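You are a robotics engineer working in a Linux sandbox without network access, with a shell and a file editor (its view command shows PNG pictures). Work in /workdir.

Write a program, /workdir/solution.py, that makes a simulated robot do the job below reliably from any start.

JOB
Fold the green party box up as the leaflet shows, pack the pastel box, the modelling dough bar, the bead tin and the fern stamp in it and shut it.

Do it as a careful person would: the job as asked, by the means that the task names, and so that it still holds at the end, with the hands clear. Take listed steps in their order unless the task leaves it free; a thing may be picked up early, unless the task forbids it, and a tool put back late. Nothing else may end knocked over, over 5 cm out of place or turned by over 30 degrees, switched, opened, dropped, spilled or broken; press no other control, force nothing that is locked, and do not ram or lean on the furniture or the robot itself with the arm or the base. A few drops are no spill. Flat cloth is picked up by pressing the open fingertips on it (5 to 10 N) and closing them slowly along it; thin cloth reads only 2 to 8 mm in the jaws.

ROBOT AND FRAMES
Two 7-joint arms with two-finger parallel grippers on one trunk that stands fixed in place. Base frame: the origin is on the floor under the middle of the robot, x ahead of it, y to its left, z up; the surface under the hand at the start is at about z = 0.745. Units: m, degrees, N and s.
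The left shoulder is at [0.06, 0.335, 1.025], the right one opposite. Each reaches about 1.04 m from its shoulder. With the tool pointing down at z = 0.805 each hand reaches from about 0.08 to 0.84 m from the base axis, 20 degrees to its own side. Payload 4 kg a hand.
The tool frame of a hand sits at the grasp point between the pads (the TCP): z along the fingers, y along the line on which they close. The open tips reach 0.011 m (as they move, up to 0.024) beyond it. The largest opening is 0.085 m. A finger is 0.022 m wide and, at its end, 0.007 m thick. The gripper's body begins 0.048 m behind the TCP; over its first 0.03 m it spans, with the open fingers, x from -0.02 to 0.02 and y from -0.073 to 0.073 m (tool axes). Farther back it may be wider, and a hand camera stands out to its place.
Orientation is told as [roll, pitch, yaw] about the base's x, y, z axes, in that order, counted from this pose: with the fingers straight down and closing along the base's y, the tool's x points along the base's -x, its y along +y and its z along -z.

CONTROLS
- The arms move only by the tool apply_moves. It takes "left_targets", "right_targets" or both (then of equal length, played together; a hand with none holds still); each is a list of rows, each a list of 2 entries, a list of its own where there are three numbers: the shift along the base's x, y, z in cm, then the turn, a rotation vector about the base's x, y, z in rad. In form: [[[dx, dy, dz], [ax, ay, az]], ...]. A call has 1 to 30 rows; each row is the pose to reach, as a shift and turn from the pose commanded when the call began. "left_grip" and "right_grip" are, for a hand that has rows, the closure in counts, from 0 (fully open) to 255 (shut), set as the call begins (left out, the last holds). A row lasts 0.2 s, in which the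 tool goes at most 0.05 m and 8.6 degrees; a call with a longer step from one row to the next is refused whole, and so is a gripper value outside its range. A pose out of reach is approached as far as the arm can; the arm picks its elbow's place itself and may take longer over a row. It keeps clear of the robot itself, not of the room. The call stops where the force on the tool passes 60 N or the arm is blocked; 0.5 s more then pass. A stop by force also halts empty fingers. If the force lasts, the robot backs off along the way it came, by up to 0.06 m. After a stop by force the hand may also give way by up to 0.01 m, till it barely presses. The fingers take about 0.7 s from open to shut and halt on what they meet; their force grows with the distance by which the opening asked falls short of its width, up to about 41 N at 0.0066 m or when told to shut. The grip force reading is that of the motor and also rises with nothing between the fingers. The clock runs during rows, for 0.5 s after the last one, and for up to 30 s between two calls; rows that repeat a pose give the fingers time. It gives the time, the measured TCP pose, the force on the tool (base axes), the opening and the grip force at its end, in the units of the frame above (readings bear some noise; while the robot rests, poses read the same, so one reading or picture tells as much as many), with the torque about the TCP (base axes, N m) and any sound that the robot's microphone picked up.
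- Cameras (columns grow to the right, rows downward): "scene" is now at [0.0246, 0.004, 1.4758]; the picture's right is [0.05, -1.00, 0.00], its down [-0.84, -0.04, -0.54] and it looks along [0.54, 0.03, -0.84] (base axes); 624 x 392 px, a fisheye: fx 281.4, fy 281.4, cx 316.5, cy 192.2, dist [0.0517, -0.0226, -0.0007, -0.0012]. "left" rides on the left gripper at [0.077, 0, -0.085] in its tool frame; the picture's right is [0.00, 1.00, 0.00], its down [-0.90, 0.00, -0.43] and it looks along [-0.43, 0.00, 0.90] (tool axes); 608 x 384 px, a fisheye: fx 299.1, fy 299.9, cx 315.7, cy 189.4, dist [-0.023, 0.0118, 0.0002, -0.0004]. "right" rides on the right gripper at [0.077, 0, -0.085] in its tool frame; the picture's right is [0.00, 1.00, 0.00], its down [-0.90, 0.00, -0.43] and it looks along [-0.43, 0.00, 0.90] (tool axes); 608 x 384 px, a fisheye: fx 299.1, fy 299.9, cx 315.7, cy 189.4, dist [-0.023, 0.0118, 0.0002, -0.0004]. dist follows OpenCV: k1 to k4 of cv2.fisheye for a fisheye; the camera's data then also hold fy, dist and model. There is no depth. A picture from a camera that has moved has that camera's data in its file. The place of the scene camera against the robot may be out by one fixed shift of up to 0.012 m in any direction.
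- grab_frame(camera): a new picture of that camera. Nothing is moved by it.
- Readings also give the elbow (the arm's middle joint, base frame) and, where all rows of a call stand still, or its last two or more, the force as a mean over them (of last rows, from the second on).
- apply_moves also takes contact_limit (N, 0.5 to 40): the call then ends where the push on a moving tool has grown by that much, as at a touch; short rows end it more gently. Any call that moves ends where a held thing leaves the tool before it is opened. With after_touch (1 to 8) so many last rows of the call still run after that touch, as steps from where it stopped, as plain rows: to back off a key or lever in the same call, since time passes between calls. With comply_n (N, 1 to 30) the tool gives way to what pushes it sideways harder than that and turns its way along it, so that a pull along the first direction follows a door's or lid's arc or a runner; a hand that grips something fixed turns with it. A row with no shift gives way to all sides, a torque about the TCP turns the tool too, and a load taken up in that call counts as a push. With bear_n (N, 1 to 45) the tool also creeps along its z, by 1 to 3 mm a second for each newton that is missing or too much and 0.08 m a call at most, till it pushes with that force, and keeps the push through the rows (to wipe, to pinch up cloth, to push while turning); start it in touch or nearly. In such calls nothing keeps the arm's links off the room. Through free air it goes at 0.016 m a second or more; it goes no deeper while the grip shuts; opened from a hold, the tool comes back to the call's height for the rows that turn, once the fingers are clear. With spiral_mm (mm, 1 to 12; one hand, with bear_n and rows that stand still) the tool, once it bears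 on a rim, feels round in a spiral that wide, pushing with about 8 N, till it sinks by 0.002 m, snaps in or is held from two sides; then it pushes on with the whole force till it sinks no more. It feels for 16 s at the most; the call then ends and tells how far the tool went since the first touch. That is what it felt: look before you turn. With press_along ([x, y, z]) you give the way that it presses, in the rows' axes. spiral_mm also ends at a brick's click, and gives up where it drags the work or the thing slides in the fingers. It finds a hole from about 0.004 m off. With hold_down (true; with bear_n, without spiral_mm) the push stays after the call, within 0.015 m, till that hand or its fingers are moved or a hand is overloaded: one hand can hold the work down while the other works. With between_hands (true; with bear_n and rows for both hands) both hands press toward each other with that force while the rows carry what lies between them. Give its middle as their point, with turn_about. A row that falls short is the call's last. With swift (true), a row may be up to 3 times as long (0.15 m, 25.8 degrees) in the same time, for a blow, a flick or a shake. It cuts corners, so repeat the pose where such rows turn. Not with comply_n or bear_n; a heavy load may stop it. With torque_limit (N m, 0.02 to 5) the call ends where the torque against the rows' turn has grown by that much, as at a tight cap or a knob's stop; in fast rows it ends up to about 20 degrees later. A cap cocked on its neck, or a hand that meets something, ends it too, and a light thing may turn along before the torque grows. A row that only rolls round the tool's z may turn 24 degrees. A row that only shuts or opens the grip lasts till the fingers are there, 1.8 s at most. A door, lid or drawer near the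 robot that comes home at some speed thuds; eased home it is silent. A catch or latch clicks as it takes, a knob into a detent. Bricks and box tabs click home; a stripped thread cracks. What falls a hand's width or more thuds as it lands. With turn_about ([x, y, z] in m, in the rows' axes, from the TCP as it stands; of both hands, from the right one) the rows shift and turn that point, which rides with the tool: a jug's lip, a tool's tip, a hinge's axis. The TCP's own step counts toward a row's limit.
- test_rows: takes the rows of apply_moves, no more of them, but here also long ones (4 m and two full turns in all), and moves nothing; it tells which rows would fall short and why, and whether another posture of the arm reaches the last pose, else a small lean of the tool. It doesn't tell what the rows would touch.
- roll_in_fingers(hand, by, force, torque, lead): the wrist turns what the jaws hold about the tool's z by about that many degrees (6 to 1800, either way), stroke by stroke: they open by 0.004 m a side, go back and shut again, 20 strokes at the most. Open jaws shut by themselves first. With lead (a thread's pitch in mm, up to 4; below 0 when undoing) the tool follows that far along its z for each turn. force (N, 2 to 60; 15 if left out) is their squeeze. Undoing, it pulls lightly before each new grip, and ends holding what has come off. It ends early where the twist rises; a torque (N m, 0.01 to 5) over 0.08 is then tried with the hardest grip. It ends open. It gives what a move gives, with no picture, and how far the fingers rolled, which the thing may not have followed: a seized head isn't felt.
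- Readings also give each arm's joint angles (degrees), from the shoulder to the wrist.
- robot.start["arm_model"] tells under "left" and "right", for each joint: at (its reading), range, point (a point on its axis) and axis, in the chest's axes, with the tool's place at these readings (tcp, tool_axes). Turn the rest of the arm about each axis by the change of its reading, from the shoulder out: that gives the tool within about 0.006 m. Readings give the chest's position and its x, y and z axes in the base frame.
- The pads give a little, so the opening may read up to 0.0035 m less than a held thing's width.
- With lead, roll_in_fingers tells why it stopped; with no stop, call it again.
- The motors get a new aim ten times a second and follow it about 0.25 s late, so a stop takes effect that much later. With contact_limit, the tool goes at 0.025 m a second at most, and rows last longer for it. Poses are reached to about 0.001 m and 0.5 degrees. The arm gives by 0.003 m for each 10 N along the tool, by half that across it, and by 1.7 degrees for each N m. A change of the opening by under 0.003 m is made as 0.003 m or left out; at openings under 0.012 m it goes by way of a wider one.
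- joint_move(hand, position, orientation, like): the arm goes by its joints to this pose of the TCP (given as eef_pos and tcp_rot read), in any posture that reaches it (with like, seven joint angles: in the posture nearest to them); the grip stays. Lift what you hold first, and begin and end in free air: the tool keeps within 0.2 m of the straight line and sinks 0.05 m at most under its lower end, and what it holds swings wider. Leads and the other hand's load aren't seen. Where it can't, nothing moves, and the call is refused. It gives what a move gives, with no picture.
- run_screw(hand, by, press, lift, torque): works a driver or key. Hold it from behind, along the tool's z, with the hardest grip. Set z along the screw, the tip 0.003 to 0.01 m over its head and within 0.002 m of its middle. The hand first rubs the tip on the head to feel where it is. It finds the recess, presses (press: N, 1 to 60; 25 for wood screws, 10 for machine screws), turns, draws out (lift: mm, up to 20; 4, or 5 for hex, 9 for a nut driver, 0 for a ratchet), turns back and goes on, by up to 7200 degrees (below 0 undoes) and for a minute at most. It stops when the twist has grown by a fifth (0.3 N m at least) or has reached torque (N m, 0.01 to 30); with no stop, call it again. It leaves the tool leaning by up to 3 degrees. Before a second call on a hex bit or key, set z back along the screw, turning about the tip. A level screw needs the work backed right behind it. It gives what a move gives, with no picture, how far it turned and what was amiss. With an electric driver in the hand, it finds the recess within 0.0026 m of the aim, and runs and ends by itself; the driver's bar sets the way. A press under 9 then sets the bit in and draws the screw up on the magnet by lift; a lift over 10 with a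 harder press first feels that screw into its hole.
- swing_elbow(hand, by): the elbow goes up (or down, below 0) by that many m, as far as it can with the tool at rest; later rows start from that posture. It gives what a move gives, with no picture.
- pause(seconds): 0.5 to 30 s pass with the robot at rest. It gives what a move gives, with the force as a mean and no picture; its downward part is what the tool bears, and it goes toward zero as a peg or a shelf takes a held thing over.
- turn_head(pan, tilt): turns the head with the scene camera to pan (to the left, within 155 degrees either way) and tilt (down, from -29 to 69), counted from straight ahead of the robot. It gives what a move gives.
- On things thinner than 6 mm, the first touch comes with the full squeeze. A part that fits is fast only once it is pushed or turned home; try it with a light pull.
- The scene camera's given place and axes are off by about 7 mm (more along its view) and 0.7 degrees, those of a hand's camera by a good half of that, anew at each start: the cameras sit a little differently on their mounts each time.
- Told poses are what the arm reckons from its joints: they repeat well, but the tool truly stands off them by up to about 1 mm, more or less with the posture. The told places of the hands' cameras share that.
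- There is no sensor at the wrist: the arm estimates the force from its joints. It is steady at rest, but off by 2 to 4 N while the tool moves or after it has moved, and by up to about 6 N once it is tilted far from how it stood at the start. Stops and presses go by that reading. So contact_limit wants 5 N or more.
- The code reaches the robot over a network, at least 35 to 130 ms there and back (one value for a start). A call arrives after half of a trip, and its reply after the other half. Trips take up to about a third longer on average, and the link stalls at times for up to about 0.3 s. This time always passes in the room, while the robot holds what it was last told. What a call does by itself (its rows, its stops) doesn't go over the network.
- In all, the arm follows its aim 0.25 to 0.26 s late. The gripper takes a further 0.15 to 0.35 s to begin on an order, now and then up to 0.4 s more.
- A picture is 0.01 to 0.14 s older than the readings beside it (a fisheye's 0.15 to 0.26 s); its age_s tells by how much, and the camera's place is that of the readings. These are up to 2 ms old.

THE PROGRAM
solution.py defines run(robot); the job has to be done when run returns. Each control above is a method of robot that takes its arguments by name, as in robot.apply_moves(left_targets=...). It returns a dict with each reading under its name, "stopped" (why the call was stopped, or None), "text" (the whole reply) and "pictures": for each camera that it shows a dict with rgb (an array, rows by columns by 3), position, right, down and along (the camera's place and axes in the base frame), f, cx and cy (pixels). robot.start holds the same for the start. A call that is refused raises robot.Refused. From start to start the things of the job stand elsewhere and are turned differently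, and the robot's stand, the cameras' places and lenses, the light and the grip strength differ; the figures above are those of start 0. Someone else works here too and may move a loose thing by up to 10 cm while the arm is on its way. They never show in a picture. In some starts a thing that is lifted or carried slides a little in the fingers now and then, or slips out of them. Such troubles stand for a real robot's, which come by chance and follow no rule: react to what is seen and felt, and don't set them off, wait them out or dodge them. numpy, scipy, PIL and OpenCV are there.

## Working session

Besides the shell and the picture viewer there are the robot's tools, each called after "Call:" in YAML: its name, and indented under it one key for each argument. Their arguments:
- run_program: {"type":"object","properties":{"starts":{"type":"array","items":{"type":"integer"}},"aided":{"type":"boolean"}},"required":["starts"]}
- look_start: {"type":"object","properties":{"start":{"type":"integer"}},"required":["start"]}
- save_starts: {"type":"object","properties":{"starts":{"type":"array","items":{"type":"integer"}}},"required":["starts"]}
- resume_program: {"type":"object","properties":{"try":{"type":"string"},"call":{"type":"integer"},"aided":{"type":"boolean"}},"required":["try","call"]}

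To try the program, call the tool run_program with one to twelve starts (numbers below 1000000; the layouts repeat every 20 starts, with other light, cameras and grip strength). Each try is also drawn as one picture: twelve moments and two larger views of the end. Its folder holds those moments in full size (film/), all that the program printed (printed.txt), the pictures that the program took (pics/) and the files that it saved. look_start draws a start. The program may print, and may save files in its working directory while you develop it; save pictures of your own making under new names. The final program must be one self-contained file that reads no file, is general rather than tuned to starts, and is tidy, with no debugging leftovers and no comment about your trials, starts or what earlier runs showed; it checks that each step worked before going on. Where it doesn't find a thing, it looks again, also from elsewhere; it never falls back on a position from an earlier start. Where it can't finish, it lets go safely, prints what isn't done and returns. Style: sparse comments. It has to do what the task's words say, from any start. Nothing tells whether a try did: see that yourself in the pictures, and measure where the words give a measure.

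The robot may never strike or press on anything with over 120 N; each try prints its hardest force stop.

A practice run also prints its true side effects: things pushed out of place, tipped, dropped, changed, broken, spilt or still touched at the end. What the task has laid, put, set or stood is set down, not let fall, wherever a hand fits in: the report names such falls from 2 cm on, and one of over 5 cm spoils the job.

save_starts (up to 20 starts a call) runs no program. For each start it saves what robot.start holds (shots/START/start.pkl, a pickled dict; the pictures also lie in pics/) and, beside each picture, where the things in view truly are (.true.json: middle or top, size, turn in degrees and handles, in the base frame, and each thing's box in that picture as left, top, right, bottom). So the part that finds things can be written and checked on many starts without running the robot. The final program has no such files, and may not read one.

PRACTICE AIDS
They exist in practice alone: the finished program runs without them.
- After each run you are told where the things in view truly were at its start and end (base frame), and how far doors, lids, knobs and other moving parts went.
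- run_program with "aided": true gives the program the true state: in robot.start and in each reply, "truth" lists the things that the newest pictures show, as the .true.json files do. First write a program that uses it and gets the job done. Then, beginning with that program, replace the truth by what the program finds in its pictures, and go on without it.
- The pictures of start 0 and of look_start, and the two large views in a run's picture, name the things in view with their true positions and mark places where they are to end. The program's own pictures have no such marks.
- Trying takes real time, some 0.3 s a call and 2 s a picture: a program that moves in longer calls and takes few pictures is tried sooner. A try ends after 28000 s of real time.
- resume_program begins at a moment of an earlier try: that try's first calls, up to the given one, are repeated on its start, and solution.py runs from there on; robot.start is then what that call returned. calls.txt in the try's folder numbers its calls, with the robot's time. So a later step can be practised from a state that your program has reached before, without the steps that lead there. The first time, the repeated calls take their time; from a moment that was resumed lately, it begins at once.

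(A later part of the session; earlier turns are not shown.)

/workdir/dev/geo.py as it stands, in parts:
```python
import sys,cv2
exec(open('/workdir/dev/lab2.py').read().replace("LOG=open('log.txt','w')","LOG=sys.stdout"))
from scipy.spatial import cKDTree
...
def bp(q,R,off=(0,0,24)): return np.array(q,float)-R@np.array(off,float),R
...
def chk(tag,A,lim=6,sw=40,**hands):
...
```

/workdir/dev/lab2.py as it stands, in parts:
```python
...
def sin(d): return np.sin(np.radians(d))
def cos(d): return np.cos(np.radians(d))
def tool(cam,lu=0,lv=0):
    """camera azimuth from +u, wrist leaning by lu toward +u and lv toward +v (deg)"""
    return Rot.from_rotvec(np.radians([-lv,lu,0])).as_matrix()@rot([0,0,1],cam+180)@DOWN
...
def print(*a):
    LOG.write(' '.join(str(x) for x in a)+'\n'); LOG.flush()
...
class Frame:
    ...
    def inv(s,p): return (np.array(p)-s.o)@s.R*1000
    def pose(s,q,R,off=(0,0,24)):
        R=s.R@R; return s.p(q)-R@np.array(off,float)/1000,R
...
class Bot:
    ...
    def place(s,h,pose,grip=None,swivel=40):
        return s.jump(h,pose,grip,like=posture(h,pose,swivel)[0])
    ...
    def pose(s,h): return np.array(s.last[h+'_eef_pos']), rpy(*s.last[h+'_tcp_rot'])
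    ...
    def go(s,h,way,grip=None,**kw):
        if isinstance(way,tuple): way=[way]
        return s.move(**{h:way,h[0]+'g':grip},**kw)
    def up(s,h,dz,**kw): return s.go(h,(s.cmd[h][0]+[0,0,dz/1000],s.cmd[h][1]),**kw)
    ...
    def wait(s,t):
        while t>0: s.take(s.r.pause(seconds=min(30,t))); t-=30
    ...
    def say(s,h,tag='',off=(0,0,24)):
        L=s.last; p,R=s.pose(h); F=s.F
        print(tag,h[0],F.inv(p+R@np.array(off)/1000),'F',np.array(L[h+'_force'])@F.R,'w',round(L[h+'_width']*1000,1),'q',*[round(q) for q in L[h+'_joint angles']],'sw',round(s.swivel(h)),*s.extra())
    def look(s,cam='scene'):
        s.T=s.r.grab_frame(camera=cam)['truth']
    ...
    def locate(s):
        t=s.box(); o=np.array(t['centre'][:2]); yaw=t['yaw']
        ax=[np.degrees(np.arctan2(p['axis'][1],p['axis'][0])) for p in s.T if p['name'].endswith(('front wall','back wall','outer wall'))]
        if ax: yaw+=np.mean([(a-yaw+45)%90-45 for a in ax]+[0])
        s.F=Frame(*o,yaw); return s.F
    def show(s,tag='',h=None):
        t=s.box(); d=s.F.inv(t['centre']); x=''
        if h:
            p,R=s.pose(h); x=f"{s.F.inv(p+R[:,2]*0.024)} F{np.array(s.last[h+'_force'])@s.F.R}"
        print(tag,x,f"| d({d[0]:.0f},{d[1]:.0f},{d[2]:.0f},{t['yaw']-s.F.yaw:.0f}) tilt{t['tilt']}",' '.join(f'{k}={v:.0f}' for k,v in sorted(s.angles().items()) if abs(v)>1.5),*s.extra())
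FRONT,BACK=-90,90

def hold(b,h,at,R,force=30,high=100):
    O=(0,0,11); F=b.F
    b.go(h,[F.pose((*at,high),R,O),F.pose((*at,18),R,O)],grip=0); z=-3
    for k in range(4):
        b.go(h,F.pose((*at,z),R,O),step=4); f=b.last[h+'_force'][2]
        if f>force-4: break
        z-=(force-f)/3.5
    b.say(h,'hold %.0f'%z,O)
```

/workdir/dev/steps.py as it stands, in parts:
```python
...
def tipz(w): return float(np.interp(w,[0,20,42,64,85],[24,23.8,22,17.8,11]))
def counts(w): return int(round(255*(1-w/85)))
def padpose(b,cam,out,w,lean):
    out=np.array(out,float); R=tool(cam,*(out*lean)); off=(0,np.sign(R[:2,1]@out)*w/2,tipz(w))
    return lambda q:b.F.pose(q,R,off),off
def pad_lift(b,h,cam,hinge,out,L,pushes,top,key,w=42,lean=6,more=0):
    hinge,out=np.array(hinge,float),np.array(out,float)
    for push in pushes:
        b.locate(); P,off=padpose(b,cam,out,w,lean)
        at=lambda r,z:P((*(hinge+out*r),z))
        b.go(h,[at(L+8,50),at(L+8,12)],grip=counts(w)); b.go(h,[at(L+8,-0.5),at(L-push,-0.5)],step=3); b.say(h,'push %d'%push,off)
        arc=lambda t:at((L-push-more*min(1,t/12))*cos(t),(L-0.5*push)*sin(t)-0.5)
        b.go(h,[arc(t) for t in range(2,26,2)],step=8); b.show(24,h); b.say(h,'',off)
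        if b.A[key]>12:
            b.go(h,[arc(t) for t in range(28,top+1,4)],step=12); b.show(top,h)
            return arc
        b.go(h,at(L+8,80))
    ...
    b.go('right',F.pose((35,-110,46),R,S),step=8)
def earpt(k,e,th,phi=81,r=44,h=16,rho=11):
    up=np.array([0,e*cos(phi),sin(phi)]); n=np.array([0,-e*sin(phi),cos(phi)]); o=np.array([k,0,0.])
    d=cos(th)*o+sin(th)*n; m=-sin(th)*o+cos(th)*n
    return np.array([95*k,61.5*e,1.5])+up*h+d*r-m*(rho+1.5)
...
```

```bash
cd /workdir
cp dev/steps.py dev/steps_v1.py
python3 - <<'E'
s=open('/workdir/dev/steps.py').read()
i=s.index('def pad_lift'); j=s.index('def earpt')
new='''def grab_edge(b,h,cam,hinge,out,L,bite,w=42,lean=6):
    hinge,out=np.array(hinge,float),np.array(out,float); F=b.F
    P,off=padpose(b,cam,out,w,lean); at=lambda r,z:P((*(hinge+out*r),z))
    def now():
        p,R=b.pose(h); q=F.inv(p+R@np.array(off)/1000); return (q[:2]-hinge)@out,q[2]
    b.go(h,[at(L+7,50),at(L+7,10)],grip=counts(w)); b.go(h,at(L+7,-1),step=4); b.say(h,'table',off); z0=now()[1]
    b.go(h,[at(L+7,z0-1.2),at(L-bite-2.5,z0-1.2)],step=2.5); b.say(h,'push',off); L1=now()[0]+.3; print('L',L1)
    return at,lambda t:at((L1-bite)*cos(t),z0-.5+(L1-bite/2)*sin(t))
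START=(0,2,4,7,10,14,18,22)
def break_back(b):
    F=b.locate(); h='right'
    b.place('left',F.pose((-45,88,150),tool(BACK)))
    b.place(h,F.pose((65,-125,120),tool(0)),grip=128)
    hold(b,'left',(-45,88),tool(BACK)); b.look(); F=b.locate()
    at,arc=grab_edge(b,h,0,(65,61.5),(0,-1),181,6)
    b.go(h,[arc(t) for t in (0,1,2,3.5,5,7,9,12,15,18,22,26,30,35,40,45,50)],step=16); b.show(50,h)
    b.go(h,[arc(t) for t in range(45,14,-5)]+[at(195,45),at(195,140)],step=20); b.show('down',h)
    b.up('left',30,step=5); b.up('left',100); b.look(); F=b.locate(); b.show('broken')
def raise_back(b,top=154,w=12,u=40):
    F=b.F; R=tool(BACK); L=230.5
    b.go('left',F.pose((u,250,170),tool(BACK)),grip=255)
    hold(b,'right',(188,0),tool(0,8,0),35); b.look(); F=b.locate(); b.show()
    def arc(t,r,lean=0): return F.pose((u,61.5+r*cos(t)+1.5*sin(t),r*sin(t)+1.5),tool(BACK,-8,lean),S)
    def edge(t,over,lean=0): return F.pose((u,61.5+(L-1)*cos(t),L*sin(t)),tool(BACK,-8,lean),(-11,0,24-over))
    t0=b.A['B']
    b.go('left',[F.pose((u,61.5+L*cos(t0-6)+8,L*sin(t0)+30),tool(BACK,-8,-5),S),F.pose((u,61.5+L*cos(t0-6)+8,L*sin(t0)-30),tool(BACK,-8),S)])
    T=np.arange(t0,88,4)
    for part in np.array_split(T,3):
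        b.go('left',[edge(t,30-(t-t0)*0.15,max(0,t-45)*0.7) for t in part],step=12); b.show(round(part[-1]),'left')
    b.go('left',[arc(88,200,30),arc(88,72,30)],step=15); b.show('slid','left')
    b.go('left',[arc(t,72,max(0,30-(t-88))) for t in np.linspace(93,135,9)],step=7); b.show(135,'left')
    b.go('left',[arc(t,72) for t in np.linspace(140,top,4)],step=5); b.show(top,'left')
    b.wait(w); b.show('held %d'%w,'left')
    b.go('left',[arc(t,72,max(0,120-t)) for t in range(145,84,-10)]+[F.pose((u,125,150),tool(BACK,-8,15),S),F.pose((u,160,250),R,S)],step=12); b.look(); b.show('free')
def raise_front(b,top=154,w=12):
    F=b.F; h='right'
    b.go('left',[F.pose((-45,160,330),tool(BACK)),F.pose((-45,0,330),tool(0)),F.pose((-45,-20,250),tool(FRONT,0,-12))],grip=0); b.say('left')
    hold(b,'left',(-45,14),tool(FRONT,0,-12),35,high=200)
    b.up(h,30,step=6); b.go(h,[F.pose((188,0,110),tool(0)),F.pose((65,-125,110),tool(0))],grip=128); b.look(); F=b.locate(); b.show()
    at,arc=grab_edge(b,h,0,(62,-61.5),(0,-1),58,10)
    push=lambda t,r=48:at(r*cos(t)+1.5*sin(t),r*sin(t)+1.5)
    b.go(h,[arc(t) for t in START+(27,32,38,44,50,57,64)],step=12); b.show(64,h)
    b.go(h,[at(12,49.5)]+[push(t) for t in np.linspace(90,135,5)],step=7); b.show(135,h)
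    b.go(h,[push(t) for t in np.linspace(140,top,4)],step=5); b.show(top,h)
    b.wait(w); b.show('held',h)
    b.go(h,[push(t) for t in range(145,70,-10)]+[at(16,110)],step=10); b.look(); b.show('free',h)
'''
open('/workdir/dev/steps.py','w').write(s[:i]+new+s[j:])
E
cat dev/lab2.py dev/steps.py > solution.py; cat >> solution.py <<'E'
def run(robot):
    b=Bot(robot); b.look(); break_back(b); raise_back(b); raise_front(b)
E
```

```text
(no output)
```

Call:
run_program:
  starts: [19]
  aided: true

```text
start 19: the program ran to its end; ended at 151 s after 54 calls; force stops 0; side effects: party box is still touched; picture: runs/035_start19/film.png
truly, at the start (base frame, m): green party box middle [0.453, 0.192, 0.746], turned -84.0 degrees; pastel box middle [0.511, -0.138, 0.762], turned -13.0 degrees; green party box inside top [0.457, 0.193, 0.748], turned -84.0 degrees; modelling dough bar middle [0.599, -0.16, 0.763], turned -20.0 degrees; bead tin middle [0.483, -0.226, 0.762], turned -21.0 degrees; fern stamp middle [0.572, -0.252, 0.763], turned -10.0 degrees; green party box right back ear middle [0.555, 0.08, 0.746], turned to 0.0 degrees (shut 90.0, open 0.0); green party box back wall middle [0.543, 0.202, 0.746], turned to -0.0 degrees (shut 90.0, open 0.0); green party box right outer wall middle [0.467, 0.065, 0.746], turned to 0.0 degrees (shut 90.0, open 0.0); green party box right wall top middle [0.471, 0.032, 0.746], turned to 0.0 degrees (shut 90.0, open 0.0); green party box right lid wing middle [0.645, 0.104, 0.746], turned to 0.0 degrees (shut 90.0, open 0.0); green party box lid middle [0.632, 0.212, 0.746], turned to -0.0 degrees (shut 90.0, open 0.0); green party box right inner wall middle [0.474, 0.0, 0.746], turned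 to 0.0 degrees (shut 90.0, open 0.0); green party box right front ear middle [0.377, 0.061, 0.746], turned to -0.0 degrees (shut 90.0, open 0.0); green party box front wall middle [0.363, 0.182, 0.746], turned to 0.0 degrees (shut 90.0, open 0.0); green party box left back ear middle [0.528, 0.324, 0.746], turned to 0.0 degrees (shut 90.0, open 0.0)
truly, at the end (base frame, m): green party box middle [0.459, 0.192, 0.746], turned -81.0 degrees; pastel box middle [0.511, -0.138, 0.762], turned -13.0 degrees; green party box inside top [0.463, 0.192, 0.748], turned -81.0 degrees; modelling dough bar middle [0.599, -0.16, 0.763], turned -20.0 degrees; bead tin middle [0.483, -0.226, 0.762], turned -21.0 degrees; fern stamp middle [0.572, -0.252, 0.763], turned -10.0 degrees; green party box back wall middle [0.52, 0.201, 0.776], turned to 89.7 degrees (shut 90.0, open 0.0); green party box left outer wall middle [0.44, 0.318, 0.747], turned to 0.0 degrees (shut 90.0, open 0.0); green party box left back ear middle [0.512, 0.321, 0.775], turned to -21.4 degrees (shut 90.0, open 0.0); green party box front wall middle [0.369, 0.178, 0.747], turned to 0.0 degrees (shut 90.0, open 0.0); green party box left wall top middle [0.435, 0.351, 0.747], turned to -0.0 degrees (shut 90.0, open 0.0); green party box lid middle [0.519, 0.201, 0.865], turned to 1.4 degrees (shut 90.0, open 0.0); green party box left front ear middle [0.352, 0.299, 0.747], turned to 0.1 degrees (shut 90.0, open 0.0); green party box left lid wing middle [0.502, 0.308, 0.867], turned to 0.2 degrees (shut 90.0, open 0.0); green party box right lid wing middle [0.535, 0.093, 0.867], turned to 0.0 degrees (shut 90.0, open 0.0); green party box right front ear middle [0.388, 0.058, 0.747], turned to 0.1 degrees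 (shut 90.0, open 0.0)
truly, parts that move: green party box right back ear turns from 90 (shut) to 0 (open) degrees: 0 at the start, -43.1 to 0 on the way, -21.4 at the end; green party box back wall turns from 90 (shut) to 0 (open) degrees: -0 at the start, -0 to 151.7 on the way, 89.7 at the end; green party box right outer wall turns from 90 (shut) to 0 (open) degrees: 0 at the start, 0 to 1.5 on the way, 0.1 at the end; green party box right wall top turns from 90 (shut) to 0 (open) degrees: 0 at the start, -0.7 to 0 on the way, -0.6 at the end; green party box right lid wing turns from 90 (shut) to 0 (open) degrees: 0 at the start, 0 to 0 on the way, 0 at the end; green party box lid turns from 90 (shut) to 0 (open) degrees: -0 at the start, -4.2 to 14.6 on the way, 1.4 at the end; green party box right inner wall turns from 90 (shut) to 0 (open) degrees: 0 at the start, -0.4 to 0.7 on the way, 0.6 at the end; green party box right front ear turns from 90 (shut) to 0 (open) degrees: -0 at the start, -0 to 0.1 on the way, 0.1 at the end
```

```bash
cd /workdir; ./L
```

```text
/workdir/runs/035_start19/
hold -10 l [-45.5  88.    2.3] F [-0.4 -6.1 27.1] w 85.5 q -17 55 -45 98 51 49 -58 sw 36
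table r [  64.1 -127.1    1. ] F [ 1.4 -0.5  5.3] w 42.4 q 49 48 -17 92 27 41 -165 sw 14
push r [  65.2 -117.6    0.9] F [  1.7 -10.5   4.9] w 43.5 q 52 48 -11 90 20 41 -157 sw 9
L 179.3624186467971
50 [ 64.9 -32.8 137.5] F[ 2.1 -7.2  3. ] | d(0,22,46,1) tilt46 B=46 F=6 lo=3
down [  65.1 -113.2  140.5] F[-0.7  1.1 -0.2] | d(0,4,16,1) tilt14 B=14 lo=3
broken  | d(0,0,16,-0) tilt14 B=14
hold -13 r [187.2   0.5   3.7] F [ 5.1 -5.9 31.2] w 85.5 q 24 50 -17 91 11 37 -127 sw 14
  | d(0,0,2,0) tilt0 B=4 L=-4
32 [ 43.7 267.5  96. ] F[ 0.5  1.5 -0.6] | d(0,0,2,0) tilt0 L=5
60 [ 42.5 184.5 176.1] F[-0.3  2.4  0.2] | d(0,0,2,0) tilt0 B=51 L=11 T=3
88 [ 42.5  72.1 209.4] F[2.6 0.6 0.2] | d(0,0,2,0) tilt0 B=82 L=10 T=3
slid [39.6 75.9 67.7] F[0.2 3.6 2.1] | d(0,0,2,0) tilt0 B=87 L=3
135 [39.6 23.1 52.4] F[-0.9  3.5  4.6] | d(-1,0,2,0) tilt0 B=135 L=3
154 [39.7 13.6 41.1] F[-3.9  6.2 19.1] | d(-1,0,1,0) tilt0 B=144 L=15 rbe=-14
held 12 [39.8  9.8 34.9] F[-1.7  2.   7.6] | d(-1,0,1,0) tilt0 B=152 L=7 rbe=-43
free  | d(-1,0,2,0) tilt0 B=91 rbe=-21
 l [-45.8 -20.5 249.8] F [ 1.   1.2 -0.3] w 85.3 q -36 51 -111 108 59 94 94 sw 74
hold -11 l [-45.2  14.4   4.1] F [-3.8 -2.8 32.2] w 85.5 q -29 76 -82 123 94 78 78 sw 75
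  | d(0,0,1,0) tilt0 B=91 lbe=-21
table r [  61.5 -126.4    1. ] F [ 0.9 -1.3  3.6] w 42.8 q 54 47 -9 91 18 40 -157 sw 8
push r [  62.3 -115.6    0.8] F [  1.6 -15.3   7. ] w 44.4 q 52 49 -11 88 19 42 -155 sw 10
L 54.44922832727181
64 [ 61.1 -59.6  45.5] F[-0.7 -1.2 -0.2] | d(1,5,1,2) tilt0 B=90 lbe=-21
135 [62.1 -7.6 35.7] F[-0.  -0.2  1. ] | d(1,5,1,2) tilt0 B=90 lbe=-21 rbe=-21
154 [61.8  2.2 23.1] F[-0.  -1.   2.1] | d(1,5,1,2) tilt0 B=90 lbe=-21 rbe=-21
held [61.5  2.  23. ] F[-0.1 -1.   2. ] | d(1,5,1,2) tilt0 B=90 lbe=-21 rbe=-21
free [ 61.8 -56.5 110.3] F[-0.4 -1.2 -2. ] | d(1,5,1,2) tilt0 B=90 lbe=-21
```

```bash
cd /workdir
python3 - <<'E'
s=open('/workdir/dev/steps.py').read()
i=s.index('def break_back'); j=s.index('def earpt')
new='''def break_back(b):
    F=b.locate(); h='right'; R=tool(BACK,0,12)
    b.place('left',F.pose((-30,90,150),R))
    b.place(h,F.pose((30,-125,120),tool(180)),grip=128)
    hold(b,'left',(-30,90),R,35); b.look(); F=b.locate()
    at,arc=grab_edge(b,h,180,(30,61.5),(0,-1),181,6)
    b.go(h,[arc(t) for t in (0,1,2,3.5,5,7,9,12,15,18,22,26,30,35,40,45,50,55,60,65)],step=16); b.show(65,h); b.wait(2)
    b.go(h,[arc(t) for t in range(60,14,-5)]+[at(195,45),at(200,140)],step=20); b.show('down',h)
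    b.up('left',30,step=5); b.up('left',130); b.look(); F=b.locate(); b.show('broken')
def front(b,top=153,w=12):
    F=b.F; h='right'
    hold(b,'left',(-8,14),tool(BACK,-6,8),42,high=150); b.look(); F=b.locate(); b.show()
    at,arc=grab_edge(b,h,180,(25,-61.5),(0,-1),58,10)
    b.go(h,[arc(t) for t in START+(27,32,38,44,50,57,64)],step=12); b.show(64,h)
    b.go(h,[arc(t) for t in range(56,25,-8)]+[at(68,25),at(75,70)],step=12); b.look(); F=b.locate(); b.show('broken',h)
    R=tool(FRONT,15,-20); u=72
    arc=lambda t,r:F.pose((u,-61.5-r*cos(t)-1.5*sin(t),r*sin(t)+1.5),R,S)
    b.go(h,[F.pose((u,-135,70),R,S)],grip=255); b.go(h,[F.pose((u,-130,6),R,S)],step=20); b.show('off',h)
    b.go(h,[F.pose((u,-114,6),R,S),F.pose((u,-108,12),R,S),F.pose((u,-101,22),R,S),arc(50,46),arc(60,46),arc(75,46),arc(90,46)],step=6); b.show(90,h)
    b.go(h,[arc(t,47) for t in np.linspace(100,135,4)],step=7); b.show(135,h)
    b.go(h,[arc(t,48) for t in np.linspace(140,top,4)],step=4); b.show(top,h); b.say(h)
    b.wait(w); b.show('held',h)
    b.go(h,[arc(t,46) for t in (140,120,105,90,75)]+[F.pose((u,-100,50),R,S),F.pose((u,-110,130),R,S)],step=10); b.show('free',h)
def raise_back(b,top=153,w=12,u=20):
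    F=b.F; R=tool(BACK); L=230.5
    b.go('right',[F.pose((150,-80,130),tool(180)),F.pose((188,0,110),tool(180))],grip=0)
    hold(b,'right',(188,0),tool(180,8,0),35)
    b.up('left',30,step=5); b.go('left',[F.pose((0,14,220),tool(BACK)),F.pose((u,250,220),tool(BACK))],grip=255)
    b.look(); F=b.locate(); b.show()
    def arc(t,r,lean=0): return F.pose((u,61.5+r*cos(t)+1.5*sin(t),r*sin(t)+1.5),tool(BACK,-8,lean),S)
    def edge(t,over,lean=0): return F.pose((u,61.5+(L-1)*cos(t),L*sin(t)),tool(BACK,-8,lean),(-11,0,24-over))
    t0=b.A['B']+b.A['L']*.74
    b.go('left',[F.pose((u,61.5+L*cos(t0-6)+8,L*sin(t0)+30),tool(BACK,-8,-5),S),F.pose((u,61.5+L*cos(t0-6)+8,max(4,L*sin(t0)-30)),tool(BACK,-8),S)])
    T=np.arange(t0,88,4)
    for part in np.array_split(T,3):
        b.go('left',[edge(t,min(L*sin(t)-4,30-(t-t0)*0.15),max(0,t-45)*0.7) for t in part],step=12); b.show(round(part[-1]),'left')
    b.go('left',[arc(88,200,30),arc(88,72,30)],step=15); b.show('slid','left')
    b.go('left',[arc(t,72,max(10,30-(t-88))) for t in np.linspace(93,135,7)],step=9); b.show(135,'left')
    b.go('left',[arc(t,72,min(30,max(10,118-t))) for t in(120,105,90,76)]+[arc(72,48,30)],step=9); b.show('again','left')
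    b.go('left',[arc(t,48,min(30,max(5,118-t))) for t in np.linspace(80,135,7)],step=7); b.show(135,'left')
    b.go('left',[arc(t,49,5) for t in np.linspace(140,top,4)],step=4); b.show(top,'left')
    b.wait(w); b.show('held %d'%w,'left')
    b.go('left',[arc(t,48,max(5,120-t)) for t in range(145,84,-10)]+[F.pose((u,125,150),tool(BACK,-8,15),S),F.pose((u,160,250),R,S)],step=12); b.look(); b.show('free')
'''
open('/workdir/dev/steps.py','w').write(s[:i]+new+s[j:])
E
cat dev/lab2.py dev/steps.py > solution.py; cat >> solution.py <<'E'
def run(robot):
    b=Bot(robot); b.look(); break_back(b); front(b); raise_back(b)
E
```

```text
(no output)
```

Call:
run_program:
  starts: [19]
  aided: true

```text
start 19: the program ran to its end; ended at 158 s after 61 calls; force stops 0; side effects: party box right inner is still touched; picture: runs/036_start19/film.png
truly, at the start (base frame, m): green party box middle [0.453, 0.192, 0.746], turned -84.0 degrees; pastel box middle [0.511, -0.138, 0.762], turned -13.0 degrees; green party box inside top [0.457, 0.193, 0.748], turned -84.0 degrees; modelling dough bar middle [0.599, -0.16, 0.763], turned -20.0 degrees; bead tin middle [0.483, -0.226, 0.762], turned -21.0 degrees; fern stamp middle [0.572, -0.252, 0.763], turned -10.0 degrees; green party box right back ear middle [0.555, 0.08, 0.746], turned to 0.0 degrees (shut 90.0, open 0.0); green party box back wall middle [0.543, 0.202, 0.746], turned to -0.0 degrees (shut 90.0, open 0.0); green party box right outer wall middle [0.467, 0.065, 0.746], turned to 0.0 degrees (shut 90.0, open 0.0); green party box right wall top middle [0.471, 0.032, 0.746], turned to 0.0 degrees (shut 90.0, open 0.0); green party box right lid wing middle [0.645, 0.104, 0.746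], turned to 0.0 degrees (shut 90.0, open 0.0); green party box lid middle [0.632, 0.212, 0.746], turned to -0.0 degrees (shut 90.0, open 0.0); green party box right inner wall middle [0.474, 0.0, 0.746], turned to 0.0 degrees (shut 90.0, open 0.0); green party box right front ear middle [0.377, 0.061, 0.746], turned to -0.0 degrees (shut 90.0, open 0.0); green party box front wall middle [0.363, 0.182, 0.746], turned to 0.0 degrees (shut 90.0, open 0.0); green party box left back ear middle [0.528, 0.324, 0.746], turned to 0.0 degrees (shut 90.0, open 0.0)
truly, at the end (base frame, m): green party box middle [0.456, 0.188, 0.747], turned -81.0 degrees; pastel box middle [0.511, -0.138, 0.762], turned -13.0 degrees; green party box inside top [0.459, 0.188, 0.748], turned -81.0 degrees; modelling dough bar middle [0.599, -0.16, 0.763], turned -20.0 degrees; bead tin middle [0.483, -0.226, 0.762], turned -21.0 degrees; fern stamp middle [0.572, -0.252, 0.763], turned -10.0 degrees; green party box right inner wall middle [0.485, -0.003, 0.746], turned to 0.7 degrees (shut 90.0, open 0.0); green party box right wall top middle [0.48, 0.029, 0.746], turned to -0.7 degrees (shut 90.0, open 0.0); green party box right outer wall middle [0.475, 0.061, 0.747], turned to -0.0 degrees (shut 90.0, open 0.0); green party box right back ear middle [0.542, 0.077, 0.774], turned to -0.9 degrees (shut 90.0, open 0.0); green party box tuck flap middle [0.594, 0.209, 0.934], turned to 1.2 degrees (shut 90.0, open 0.0); green party box right front ear middle [0.385, 0.053, 0.747], turned to 0.1 degrees (shut 90.0, open 0.0); green party box right lid wing middle [0.58, 0.098, 0.855], turned to -21.5 degrees (shut 90.0, open 0.0); green party box lid middle [0.556, 0.203, 0.858], turned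 to -14.0 degrees (shut 90.0, open 0.0); green party box back wall middle [0.523, 0.198, 0.775], turned to 77.1 degrees (shut 90.0, open 0.0); green party box front wall middle [0.366, 0.174, 0.747], turned to 0.0 degrees (shut 90.0, open 0.0)
truly, parts that move: green party box right back ear turns from 90 (shut) to 0 (open) degrees: 0 at the start, -4.8 to 0.1 on the way, -0.9 at the end; green party box back wall turns from 90 (shut) to 0 (open) degrees: -0 at the start, -0 to 137.8 on the way, 77.1 at the end; green party box right outer wall turns from 90 (shut) to 0 (open) degrees: 0 at the start, -0.4 to 1.2 on the way, -0 at the end; green party box right wall top turns from 90 (shut) to 0 (open) degrees: 0 at the start, -0.7 to 0 on the way, -0.7 at the end; green party box right lid wing turns from 90 (shut) to 0 (open) degrees: 0 at the start, -41 to 0.1 on the way, -21.5 at the end; green party box lid turns from 90 (shut) to 0 (open) degrees: -0 at the start, -34.9 to 9.6 on the way, -14 at the end; green party box right inner wall turns from 90 (shut) to 0 (open) degrees: 0 at the start, 0 to 0.8 on the way, 0.7 at the end; green party box right front ear turns from 90 (shut) to 0 (open) degrees: -0 at the start, -0 to 0.1 on the way, 0.1 at the end
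```

```bash
cd /workdir; ./L
```

```text
/workdir/runs/036_start19/
hold -11 l [-29.6  90.9   4. ] F [-0.3 -8.3 32.1] w 85.5 q -13 60 -43 82 37 64 -44 sw 38
table r [  29.8 -127.1    1. ] F [ 0.7 -0.1  3.7] w 42.4 q 39 57 -41 84 50 54 -1 sw 35
push r [  29.  -118.     0.9] F [  3.  -10.3   4.9] w 43.5 q 39 58 -42 82 49 56 2 sw 36
L 179.79724824107097
65 [ 29.7   5.8 164.5] F[ 2.1 -5.4  5.5] | d(1,34,56,1) tilt62 B=62 F=6 lo=2
down [  29.5 -116.7  139.4] F[ 0.3 -0.5  0.2] | d(1,5,21,1) tilt18 B=18 lo=2
broken  | d(0,0,23,0) tilt20 B=20
hold -14 l [-14.8  15.1   1.9] F [ -8.7 -10.2  38.4] w 86.0 q -14 53 -42 102 38 46 -54 sw 33
  | d(0,0,1,0) tilt0 B=3 L=-4
table r [  24.6 -126.5    1.1] F [ 1.2 -0.9  4.5] w 42.4 q 40 58 -41 84 50 55 0 sw 35
push r [  24.8 -116.7    0.8] F [  3.2 -14.3   6. ] w 44.0 q 38 59 -42 81 48 56 4 sw 36
L 55.49055265138885
64 [ 24.4 -60.2  46. ] F[-0.6 -2.5 -0.8] | d(3,5,1,0) tilt0 B=3 L=-4
broken [  21.3 -119.8   70.4] F[ 0.6  0.8 -1.5] | d(0,0,1,-0) tilt0 B=3 L=-4
off [  70.8 -140.     4.6] F[ 0.1 -1.   6.7] | d(0,0,1,-0) tilt0 B=3 L=-4
90 [ 70.8 -72.6  43.7] F[-0.9 -0.5 -0.5] | d(1,-0,1,-0) tilt0 B=3
135 [ 71.5 -39.2  30.3] F[ 0.1 -0.8 -0.3] | d(1,-0,1,-0) tilt0 B=3
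153 [ 71.5 -29.   19.5] F[0.6 0.2 0.5] | d(1,-0,1,-0) tilt0 B=3
 r [ 71.5 -29.   19.5] F [0.6 0.2 0.5] w 0.0 q 23 53 -45 105 87 35 64 sw 35
held [ 71.5 -29.2  19.7] F[0.6 0.2 0.5] | d(1,1,1,-0) tilt0 B=3
free [  71.8 -120.3  125.8] F[-0.4  0.8 -1. ] | d(2,1,1,-0) tilt0 B=3 L=-4
hold -13 r [187.5   1.5   3.6] F [ 5.2 -6.5 32. ] w 86.0 q 11 57 -41 89 39 45 33 sw 34
  | d(0,0,2,-0) tilt0 B=3
28 [ 23.  275.1  84.8] F[ 1.4  2.8 -0.6] | d(-0,-1,2,-0) tilt0 L=3
56 [ 22.7 197.2 170. ] F[-1.4  1.8 -0.3] | d(-0,-1,2,-0) tilt0 B=50 L=9 T=2
84 [ 22.6  86.4 209.9] F[-0.2  1.   1.1] | d(-0,-1,2,-0) tilt0 B=79 L=10 T=2
slid [19.7 76.  68.4] F[0.4 1.2 5. ] | d(-0,-1,2,-0) tilt0 B=86 L=3
135 [19.1 30.  56.9] F[ 2.2 12.6  9.8] | d(-1,-5,2,2) tilt0 B=128 L=-26 rw=-16
again [20.1 87.7 41.6] F[ 0.1 -0.9  2.3] | d(-2,-5,2,2) tilt0 B=80 L=-5 rw=-3
135 [19.7 45.4 40.6] F[-0.2 11.   9.7] | d(-2,-5,1,2) tilt0 B=121 L=-16 rw=-12
153 [20.  36.7 32.6] F[ 0.8  9.3 19.3] | d(-2,-6,1,2) tilt0 B=135 L=-32 rw=-36
held 12 [20.1 35.1 31.3] F[ 1.1  7.8 16.6] | d(-2,-6,1,2) tilt0 B=138 L=-35 rbe=-5 rw=-41
free  | d(-2,-5,2,2) tilt0 B=77 L=-14 rw=-22
```

```bash
cd /workdir
python3 - <<'E'
s=open('/workdir/dev/lab2.py').read()
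i=s.index('def hold(')
s=s[:i]+'''def hold(b,h,at,R,force=30,high=100,brace=(0,0),w=85):
    O=(0,0,tipz(w)); F=b.F
    b.go(h,[F.pose((*at,high),R,O),F.pose((*at,20),R,O)],grip=counts(w)); f0=np.array(b.last[h+'_force'])@F.R
    q=np.array([*at,0.]); want=np.array([*brace,force])
    for k in range(5):
        b.go(h,F.pose(q,R,O),step=4); f=np.array(b.last[h+'_force'])@F.R-f0; b.say(h,'hold %s'%q,O)
        if f[2]>force-4 and np.linalg.norm((f-want)[:2])<3: break
        q-=(want-f)/[2.2,2.2,3.2]*[k>0,k>0,1 if k else .6]
'''
open('/workdir/dev/lab2.py','w').write(s)
s=open('/workdir/dev/steps.py').read()
i=s.index('def grab_edge'); j=s.index('def earpt')
new='''def grab_edge(b,h,pad,L,push,grip=None):
    """pad(r,z) -> pose; returns the arc that keeps the push"""
    F=b.F; at=pad; o=at(0,0)[0]; out=(at(1000,0)[0]-o)
    now=lambda:((b.pose(h)[0]-o)@out*1000,(b.pose(h)[0]-o)[2]*1000)
    b.go(h,[at(L+8,50),at(L+8,10)],grip=grip); b.go(h,at(L+8,-1),step=4); z0=now()[1]; f0=np.array(b.last[h+'_force'])@out
    r=L-push/1.8-1
    for k in range(3):
        b.go(h,[at(r,z0-1.2)] if k else [at(L+8,z0-1.2),at(r,z0-1.2)],step=2.5); f=np.array(b.last[h+'_force'])@out-f0; L1,z=now(); print('push r %.1f edge %.1f z %.1f z0 %.1f f %.1f'%(r,L1,z,z0,f))
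        if f>push-1.5: break
        r-=(push-f)/1.6
    bite=L1-r
    return lambda t,fade=1:at((L1-bite*fade)*cos(t),z0-.5+(L1-bite*fade/2)*sin(t))
def padat(b,cam,hinge,out,w=42,lean=6,side=0):
    hinge,out=np.array(hinge,float),np.array(out,float)
    R=tool(cam,*(out*lean+np.array([out[1],-out[0]])*side)); off=(0,np.sign(R[:2,1]@out)*w/2,tipz(w))
    return lambda r,z:b.F.pose((*(hinge+out*r),z),R,off)
START=(0,2,4,7,10,14,18,22)
def break_back(b):
    F=b.locate(); h='right'; R=tool(BACK,0,12)
    b.place('left',F.pose((-30,90,150),R))
    b.place(h,F.pose((30,-125,120),tool(0)),grip=128)
    hold(b,'left',(-30,90),R,35,brace=(0,3)); b.look(); F=b.locate()
    at=padat(b,0,(30,61.5),(0,-1)); arc=grab_edge(b,h,at,181,10,counts(42))
    b.go(h,[arc(t) for t in (0,1,2,3.5,5,7,9,12,15,18,22,26,30,35,40,45,50,55,60,65)],step=16); b.show(65,h); b.wait(2)
    b.go(h,[arc(t) for t in range(60,14,-5)]+[at(195,45),at(200,140)],step=20); b.show('down',h)
    b.up('left',30,step=5); b.up('left',130); b.look(); F=b.locate(); b.show('broken')
def front(b,top=153,w=12):
    F=b.F; h='right'
    hold(b,'left',(-12,14),tool(BACK,0,8),42,high=150,brace=(0,6)); b.look(); F=b.locate(); b.show()
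    arc=grab_edge(b,h,padat(b,0,(25,-61.5),(0,-1)),58,20,counts(42))
    b.go(h,[arc(t) for t in START+(27,32,38)]+[arc(t,(66-t)/24) for t in(44,50,57,64)],step=12); b.show(64,h)
    at=padat(b,0,(74,-61.5),(0,-1),side=-12)
    push=lambda t,r=48:at(r*cos(t)+1.5*sin(t),r*sin(t)+1.5)
    b.go(h,[at(19,51)],step=10); b.show('slid',h)
    b.go(h,[at(10,49.5)]+[push(t) for t in np.linspace(90,135,5)],step=7); b.show(135,h)
    b.go(h,[push(t) for t in np.linspace(140,top,4)],step=4); b.show(top,h); b.say(h)
    b.wait(w); b.show('held',h)
    b.go(h,[push(t) for t in range(145,70,-10)]+[at(16,110)],step=10); b.look(); b.show('free',h)
def raise_back(b,top=153,w=12,u=20):
    F=b.F; R=tool(BACK); L=230.5; h='left'
    b.go('right',[F.pose((150,-80,130),tool(0)),F.pose((188,0,110),tool(0))],grip=0)
    hold(b,'right',(188,0),tool(0,8,0),35)
    b.up(h,30,step=5); b.go(h,[F.pose((0,14,160),tool(BACK)),F.pose((u,300,120),tool(BACK))],grip=255)
    b.look(); F=b.locate(); b.show()
    def arc(t,r,lean=0): return F.pose((u,61.5+r*cos(t)+1.5*sin(t),r*sin(t)+1.5),tool(BACK,0,lean),S)
    def edge(t,over,lean=0): return F.pose((u,61.5+(L-np.interp(t,[10,30],[4,1]))*cos(t),L*sin(t)),tool(BACK,0,lean),(-11,0,24-over))
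    b.go(h,[edge(0,-50)[:1]+(F.R@R,),][:0]+[F.pose((u,301,50),R,S),F.pose((u,301,8),R,S)]); b.go(h,[F.pose((u,301,0),R,S),F.pose((u,288,0),R,S)],step=3); b.show('push',h)
    for part in((1,2,4,6,9,12,16,20,24,28),range(32,60,4),range(60,89,4)):
        b.go(h,[edge(t,min(t*.7,22),max(0,t-45)*0.7) for t in part],step=16); b.show(part[-1],h)
    b.go(h,[arc(88,200,30),arc(88,72,30)],step=15); b.show('slid',h)
    b.go(h,[arc(t,72,max(10,30-(t-88))) for t in np.linspace(93,135,7)],step=9); b.show(135,h)
    b.go(h,[arc(t,72,min(30,max(10,118-t))) for t in(120,105,90,76)]+[arc(72,48,30)],step=9); b.show('again',h)
    b.go(h,[arc(t,48,min(30,max(5,118-t))) for t in np.linspace(80,135,7)],step=7); b.show(135,h)
    b.go(h,[arc(t,49,5) for t in np.linspace(140,top,4)],step=4); b.show(top,h)
    b.wait(w); b.show('held %d'%w,h)
    b.go(h,[arc(t,48,max(5,120-t)) for t in range(145,84,-10)]+[F.pose((u,125,150),tool(BACK,0,15),S),F.pose((u,160,250),R,S)],step=12); b.look(); b.show('free')
'''
open('/workdir/dev/steps.py','w').write(s[:i]+new+s[j:])
E
cat dev/lab2.py dev/steps.py > solution.py; cat >> solution.py <<'E'
def run(robot):
    b=Bot(robot); b.look(); break_back(b); front(b); raise_back(b)
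E
cat > /tmp/c.py <<'E'
exec(open('/workdir/dev/geo.py').read())
Lh=(bp((-12,14,3),tool(BACK,0,8),O),85)
for t,u,sd in((64,25,0),(70,74,12),(90,74,12),(135,74,12),(153,74,12)):
    R=tool(0,sd,-6); r=48 if t>80 else 55
    chk(t,dict(F=t,B=3),left=Lh,right=(bp((u,-61.5-r*cos(t)-1.5*sin(t),r*sin(t)+1.5),R,(0,np.sign(R[1,1]*-1)*21,22)),42))
for t in(135,153):
    chk(t,dict(F=90,B=t,lfe=-20,rfe=-20),left=(bp((20,61.5+49*cos(t)+1.5*sin(t),49*sin(t)+1.5),tool(BACK,0,5),S),0),right=(bp((188,0,3),tool(0,8,0),O),85))
E
python3 /tmp/c.py
```

```text
64 | l:  | r: F/pad+1:-1 [y0.13 d=0.537 q4=87 q6=62 q7=175] [y0.25 d=0.639 q4=60 q6=72 q7=-177] | hands 8
70 | l:  | r: F/pad+1:-1 [y0.13 d=0.447 q4=107 q6=43 q7=171] [y0.25 d=0.540 q4=87 q6=50 q7=175] | hands 32
90 | l:  | r: F/pad+1:-0 [y0.13 d=0.459 q4=104 q6=43 q7=174] [y0.25 d=0.550 q4=84 q6=50 q7=178] | hands 17
135 | l:  | r: F/pad+1:-1 [y0.13 d=0.481 q4=100 q6=43 q7=-180] [y0.25 d=0.568 q4=80 q6=50 q7=-177] | hands 3
153 | l:  | r: F/pad+1:-1 F/fing+1:5 [y0.13 d=0.486 q4=99 q6=42 q7=-179] [y0.25 d=0.572 q4=79 q6=50 q7=-176] | hands 5
135 | l: B/pad+1:-1 B/fing+1:6 B/pad-1:-1 B/fing-1:6 | r: ri/pad+1:-1 ri/fing+1:5 ri/pad-1:-1 ri/fing-1:5 | hands 66
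153 | l: B/pad+1:-1 B/fing+1:5 B/pad-1:-1 B/fing-1:5 | r: ri/pad+1:-1 ri/fing+1:5 ri/pad-1:-1 ri/fing-1:5 | hands 62
```

Call:
run_program:
  starts: [19]
  aided: true

```text
start 19: the program ran to its end; ended at 160 s after 63 calls; force stops 0; side effects: party box right inner is still touched; picture: runs/037_start19/film.png
truly, at the start (base frame, m): green party box middle [0.453, 0.192, 0.746], turned -84.0 degrees; pastel box middle [0.511, -0.138, 0.762], turned -13.0 degrees; green party box inside top [0.457, 0.193, 0.748], turned -84.0 degrees; modelling dough bar middle [0.599, -0.16, 0.763], turned -20.0 degrees; bead tin middle [0.483, -0.226, 0.762], turned -21.0 degrees; fern stamp middle [0.572, -0.252, 0.763], turned -10.0 degrees; green party box right back ear middle [0.555, 0.08, 0.746], turned to 0.0 degrees (shut 90.0, open 0.0); green party box back wall middle [0.543, 0.202, 0.746], turned to -0.0 degrees (shut 90.0, open 0.0); green party box right outer wall middle [0.467, 0.065, 0.746], turned to 0.0 degrees (shut 90.0, open 0.0); green party box right wall top middle [0.471, 0.032, 0.746], turned to 0.0 degrees (shut 90.0, open 0.0); green party box right lid wing middle [0.645, 0.104, 0.746], turned to 0.0 degrees (shut 90.0, open 0.0); green party box lid middle [0.632, 0.212, 0.746], turned to -0.0 degrees (shut 90.0, open 0.0); green party box right inner wall middle [0.474, 0.0, 0.746], turned to 0.0 degrees (shut 90.0, open 0.0); green party box right front ear middle [0.377, 0.061, 0.746], turned to -0.0 degrees (shut 90.0, open 0.0); green party box front wall middle [0.363, 0.182, 0.746], turned to 0.0 degrees (shut 90.0, open 0.0); green party box left back ear middle [0.528, 0.324, 0.746], turned to 0.0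 degrees (shut 90.0, open 0.0)
truly, at the end (base frame, m): green party box middle [0.449, 0.193, 0.747], turned -83.0 degrees; pastel box middle [0.511, -0.138, 0.762], turned -13.0 degrees; green party box inside top [0.453, 0.193, 0.748], turned -83.0 degrees; modelling dough bar middle [0.599, -0.16, 0.763], turned -20.0 degrees; bead tin middle [0.483, -0.226, 0.762], turned -21.0 degrees; fern stamp middle [0.572, -0.252, 0.763], turned -10.0 degrees; green party box right inner wall middle [0.471, 0.001, 0.746], turned to 0.7 degrees (shut 90.0, open 0.0); green party box right wall top middle [0.467, 0.033, 0.746], turned to -0.7 degrees (shut 90.0, open 0.0); green party box right outer wall middle [0.463, 0.066, 0.747], turned to -0.0 degrees (shut 90.0, open 0.0); green party box right back ear middle [0.531, 0.08, 0.774], turned to -12.6 degrees (shut 90.0, open 0.0); green party box right front ear middle [0.375, 0.061, 0.756], turned to -0.0 degrees (shut 90.0, open 0.0); green party box tuck flap middle [0.516, 0.2, 0.951], turned to 1.1 degrees (shut 90.0, open 0.0); green party box right lid wing middle [0.526, 0.092, 0.867], turned to 0.4 degrees (shut 90.0, open 0.0); green party box lid middle [0.514, 0.2, 0.865], turned to 0.8 degrees (shut 90.0, open 0.0); green party box back wall middle [0.511, 0.2, 0.776], turned to 87.4 degrees (shut 90.0, open 0.0); green party box front wall middle [0.36, 0.183, 0.757], turned to 20.5 degrees (shut 90.0, open 0.0)
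truly, parts that move: green party box right back ear turns from 90 (shut) to 0 (open) degrees: 0 at the start, -27.8 to 0.3 on the way, -12.6 at the end; green party box back wall turns from 90 (shut) to 0 (open) degrees: -0 at the start, -0 to 147.8 on the way, 87.4 at the end; green party box right outer wall turns from 90 (shut) to 0 (open) degrees: 0 at the start, 0 to 1.2 on the way, -0 at the end; green party box right wall top turns from 90 (shut) to 0 (open) degrees: 0 at the start, -0.7 to 0 on the way, -0.7 at the end; green party box right lid wing turns from 90 (shut) to 0 (open) degrees: 0 at the start, 0 to 0.4 on the way, 0.4 at the end; green party box lid turns from 90 (shut) to 0 (open) degrees: -0 at the start, -0.2 to 8.6 on the way, 0.8 at the end; green party box right inner wall turns from 90 (shut) to 0 (open) degrees: 0 at the start, 0 to 0.8 on the way, 0.7 at the end; green party box right front ear turns from 90 (shut) to 0 (open) degrees: -0 at the start, -0 to -0 on the way, -0 at the end
```

```bash
cd /workdir; ./L
```

```text
/workdir/runs/037_start19/
hold [-30.  90.   0.] l [-29.8  90.7   4.6] F [-0.8 -3.1 10.1] w 85.5 q -13 60 -43 82 36 64 -43 sw 37
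hold [-30.   90.   -4.6] l [-29.7  90.8   4.2] F [-0.9 -5.5 19.5] w 85.5 q -13 60 -43 82 36 64 -43 sw 37
hold [-31.1  86.7  -9.4] l [-29.8  90.7   4.2] F [-0.2 -2.1 26.7] w 85.5 q -13 60 -42 83 36 63 -44 sw 37
hold [-31.9  84.9 -11.9] l [-29.8  90.6   4.1] F [-1.  -2.1 31.5] w 85.5 q -13 60 -42 83 36 62 -44 sw 37
hold [-33.   83.1 -12.9] l [-30.1  90.6   4. ] F [ 1.2  0.6 31.7] w 85.5 q -13 60 -44 84 37 62 -44 sw 38
push r 174.4 edge 180.7 z 0.4 z0 0.9 f 9.8
65 [ 29.5   4.2 164.6] F[ 1.1 -6.8  5.7] | d(1,32,56,-0) tilt62 B=61 F=7 lo=2
down [  30.2 -118.   140.1] F[ 0.5 -0.4 -1.6] | d(0,3,20,-0) tilt18 B=18 lo=2
broken  | d(0,0,23,-0) tilt20 B=20
hold [-12.  14.   0.] l [-11.8  14.6   4.1] F [ 0.2 -2.6  7.6] w 85.5 q -11 53 -42 101 39 50 -56 sw 33
hold [-12.   14.   -6.6] l [-11.7  14.6   3.7] F [-1.5 -5.7 21.2] w 85.5 q -11 53 -42 102 39 50 -56 sw 33
hold [-13.1   8.4 -13.4] l [-11.8  14.5   3.2] F [-0.   1.5 32.2] w 85.5 q -11 52 -41 103 40 48 -57 sw 32
hold [-13.6   6.  -16.8] l [-11.8  14.5   3. ] F [-1.1  2.  40. ] w 86.0 q -11 52 -41 103 40 48 -57 sw 32
hold [-14.5   3.9 -17.8] l [-11.9  14.4   3. ] F [ 0.2  5.1 38.8] w 85.5 q -10 52 -41 103 40 47 -57 sw 32
  | d(0,0,1,-0) tilt0 B=21
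push r 45.9 edge 56.8 z 0.3 z0 0.7 f 14.2
push r 42.3 edge 56.1 z 0.0 z0 0.7 f 18.8
64 [ 25.5 -65.4  49.4] F[-0.5  0.8 -1.1] | d(0,1,1,-0) tilt0 B=21 F=21
slid [ 73.7 -59.6  50.5] F[-0.5 -0.3 -0.5] | d(0,1,1,-0) tilt0 B=21 F=21
135 [74.  -7.4 34.8] F[-0.9 -1.1  0.8] | d(0,1,1,-0) tilt0 B=21 F=21
153 [73.9  2.1 22.5] F[-0.2 -0.8  1.5] | d(0,0,1,-0) tilt0 B=21 F=21
 r [73.9  2.1 22.5] F [-0.2 -0.8  1.5] w 42.4 q 34 49 -19 87 16 34 -142 sw 15
held [73.7  1.7 22.7] F[-0.2 -0.9  1.6] | d(0,0,1,-0) tilt0 B=21 F=21
free [ 73.2 -56.  109.5] F[-1.7 -1.3 -0.8] | d(0,0,1,-0) tilt0 B=21 F=21
hold [188.   0.   0.] r [187.5   0.4   4.3] F [ 1.7 -1.3  9.8] w 85.5 q 23 50 -20 93 14 36 -130 sw 16
hold [188.    0.   -5.1] r [187.4   0.5   4. ] F [ 3.6 -3.8 19.1] w 85.5 q 24 50 -19 93 14 36 -130 sw 16
hold [189.2  -1.2 -10.8] r [187.4   0.5   3.9] F [ 3.9 -4.6 27.5] w 85.5 q 24 50 -19 93 14 36 -130 sw 16
hold [190.4  -2.7 -13.8] r [187.5   0.3   3.9] F [ 1.8 -3.2 31.8] w 85.5 q 24 50 -19 93 14 36 -130 sw 16
hold [190.8  -3.6 -15.5] r [187.5   0.3   3.8] F [ 2.3 -3.7 34.9] w 85.5 q 24 50 -19 93 14 36 -130 sw 16
  | d(0,0,2,-0) tilt0 
push [ 19.7 299.6  -0.2] F[ 0.3 -0.   1.1] | d(0,0,2,-0) tilt0 
28 [ 20.  275.3  88.5] F[0.9 1.7 0.3] | d(0,0,2,-0) tilt0 
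56 [ 19.7 198.2 168.1] F[1.  2.7 0.1] | d(0,0,2,-0) tilt0 B=52 L=6
88 [ 19.7  68.8 206.2] F[0.2 1.6 0.9] | d(0,0,2,-0) tilt0 B=84 L=9 T=2
slid [20.  76.  68.1] F[1.6 1.7 4.2] | d(0,0,2,-0) tilt0 B=86 L=3
135 [19.5 23.3 50.9] F[0.5 3.1 2.3] | d(0,0,2,-0) tilt0 B=134 F=20 L=3
again [19.8 87.7 41.4] F[0.7 0.  0.8] | d(0,0,2,-0) tilt0 B=78
135 [20.  40.5 35.1] F[0.8 4.2 4.4] | d(0,0,2,-0) tilt0 B=134 F=20
153 [20.1 36.4 31.1] F[-0.6 10.2 16.7] | d(0,0,1,-0) tilt0 B=141 F=20 lbe=-6 rbe=-6
held 12 [20.1 32.8 26.5] F[-0.2  6.5  9. ] | d(-0,-1,1,1) tilt0 B=148 F=20 lbe=-28 rbe=-28
free  | d(0,0,2,1) tilt0 B=87 F=20 rbe=-13
```

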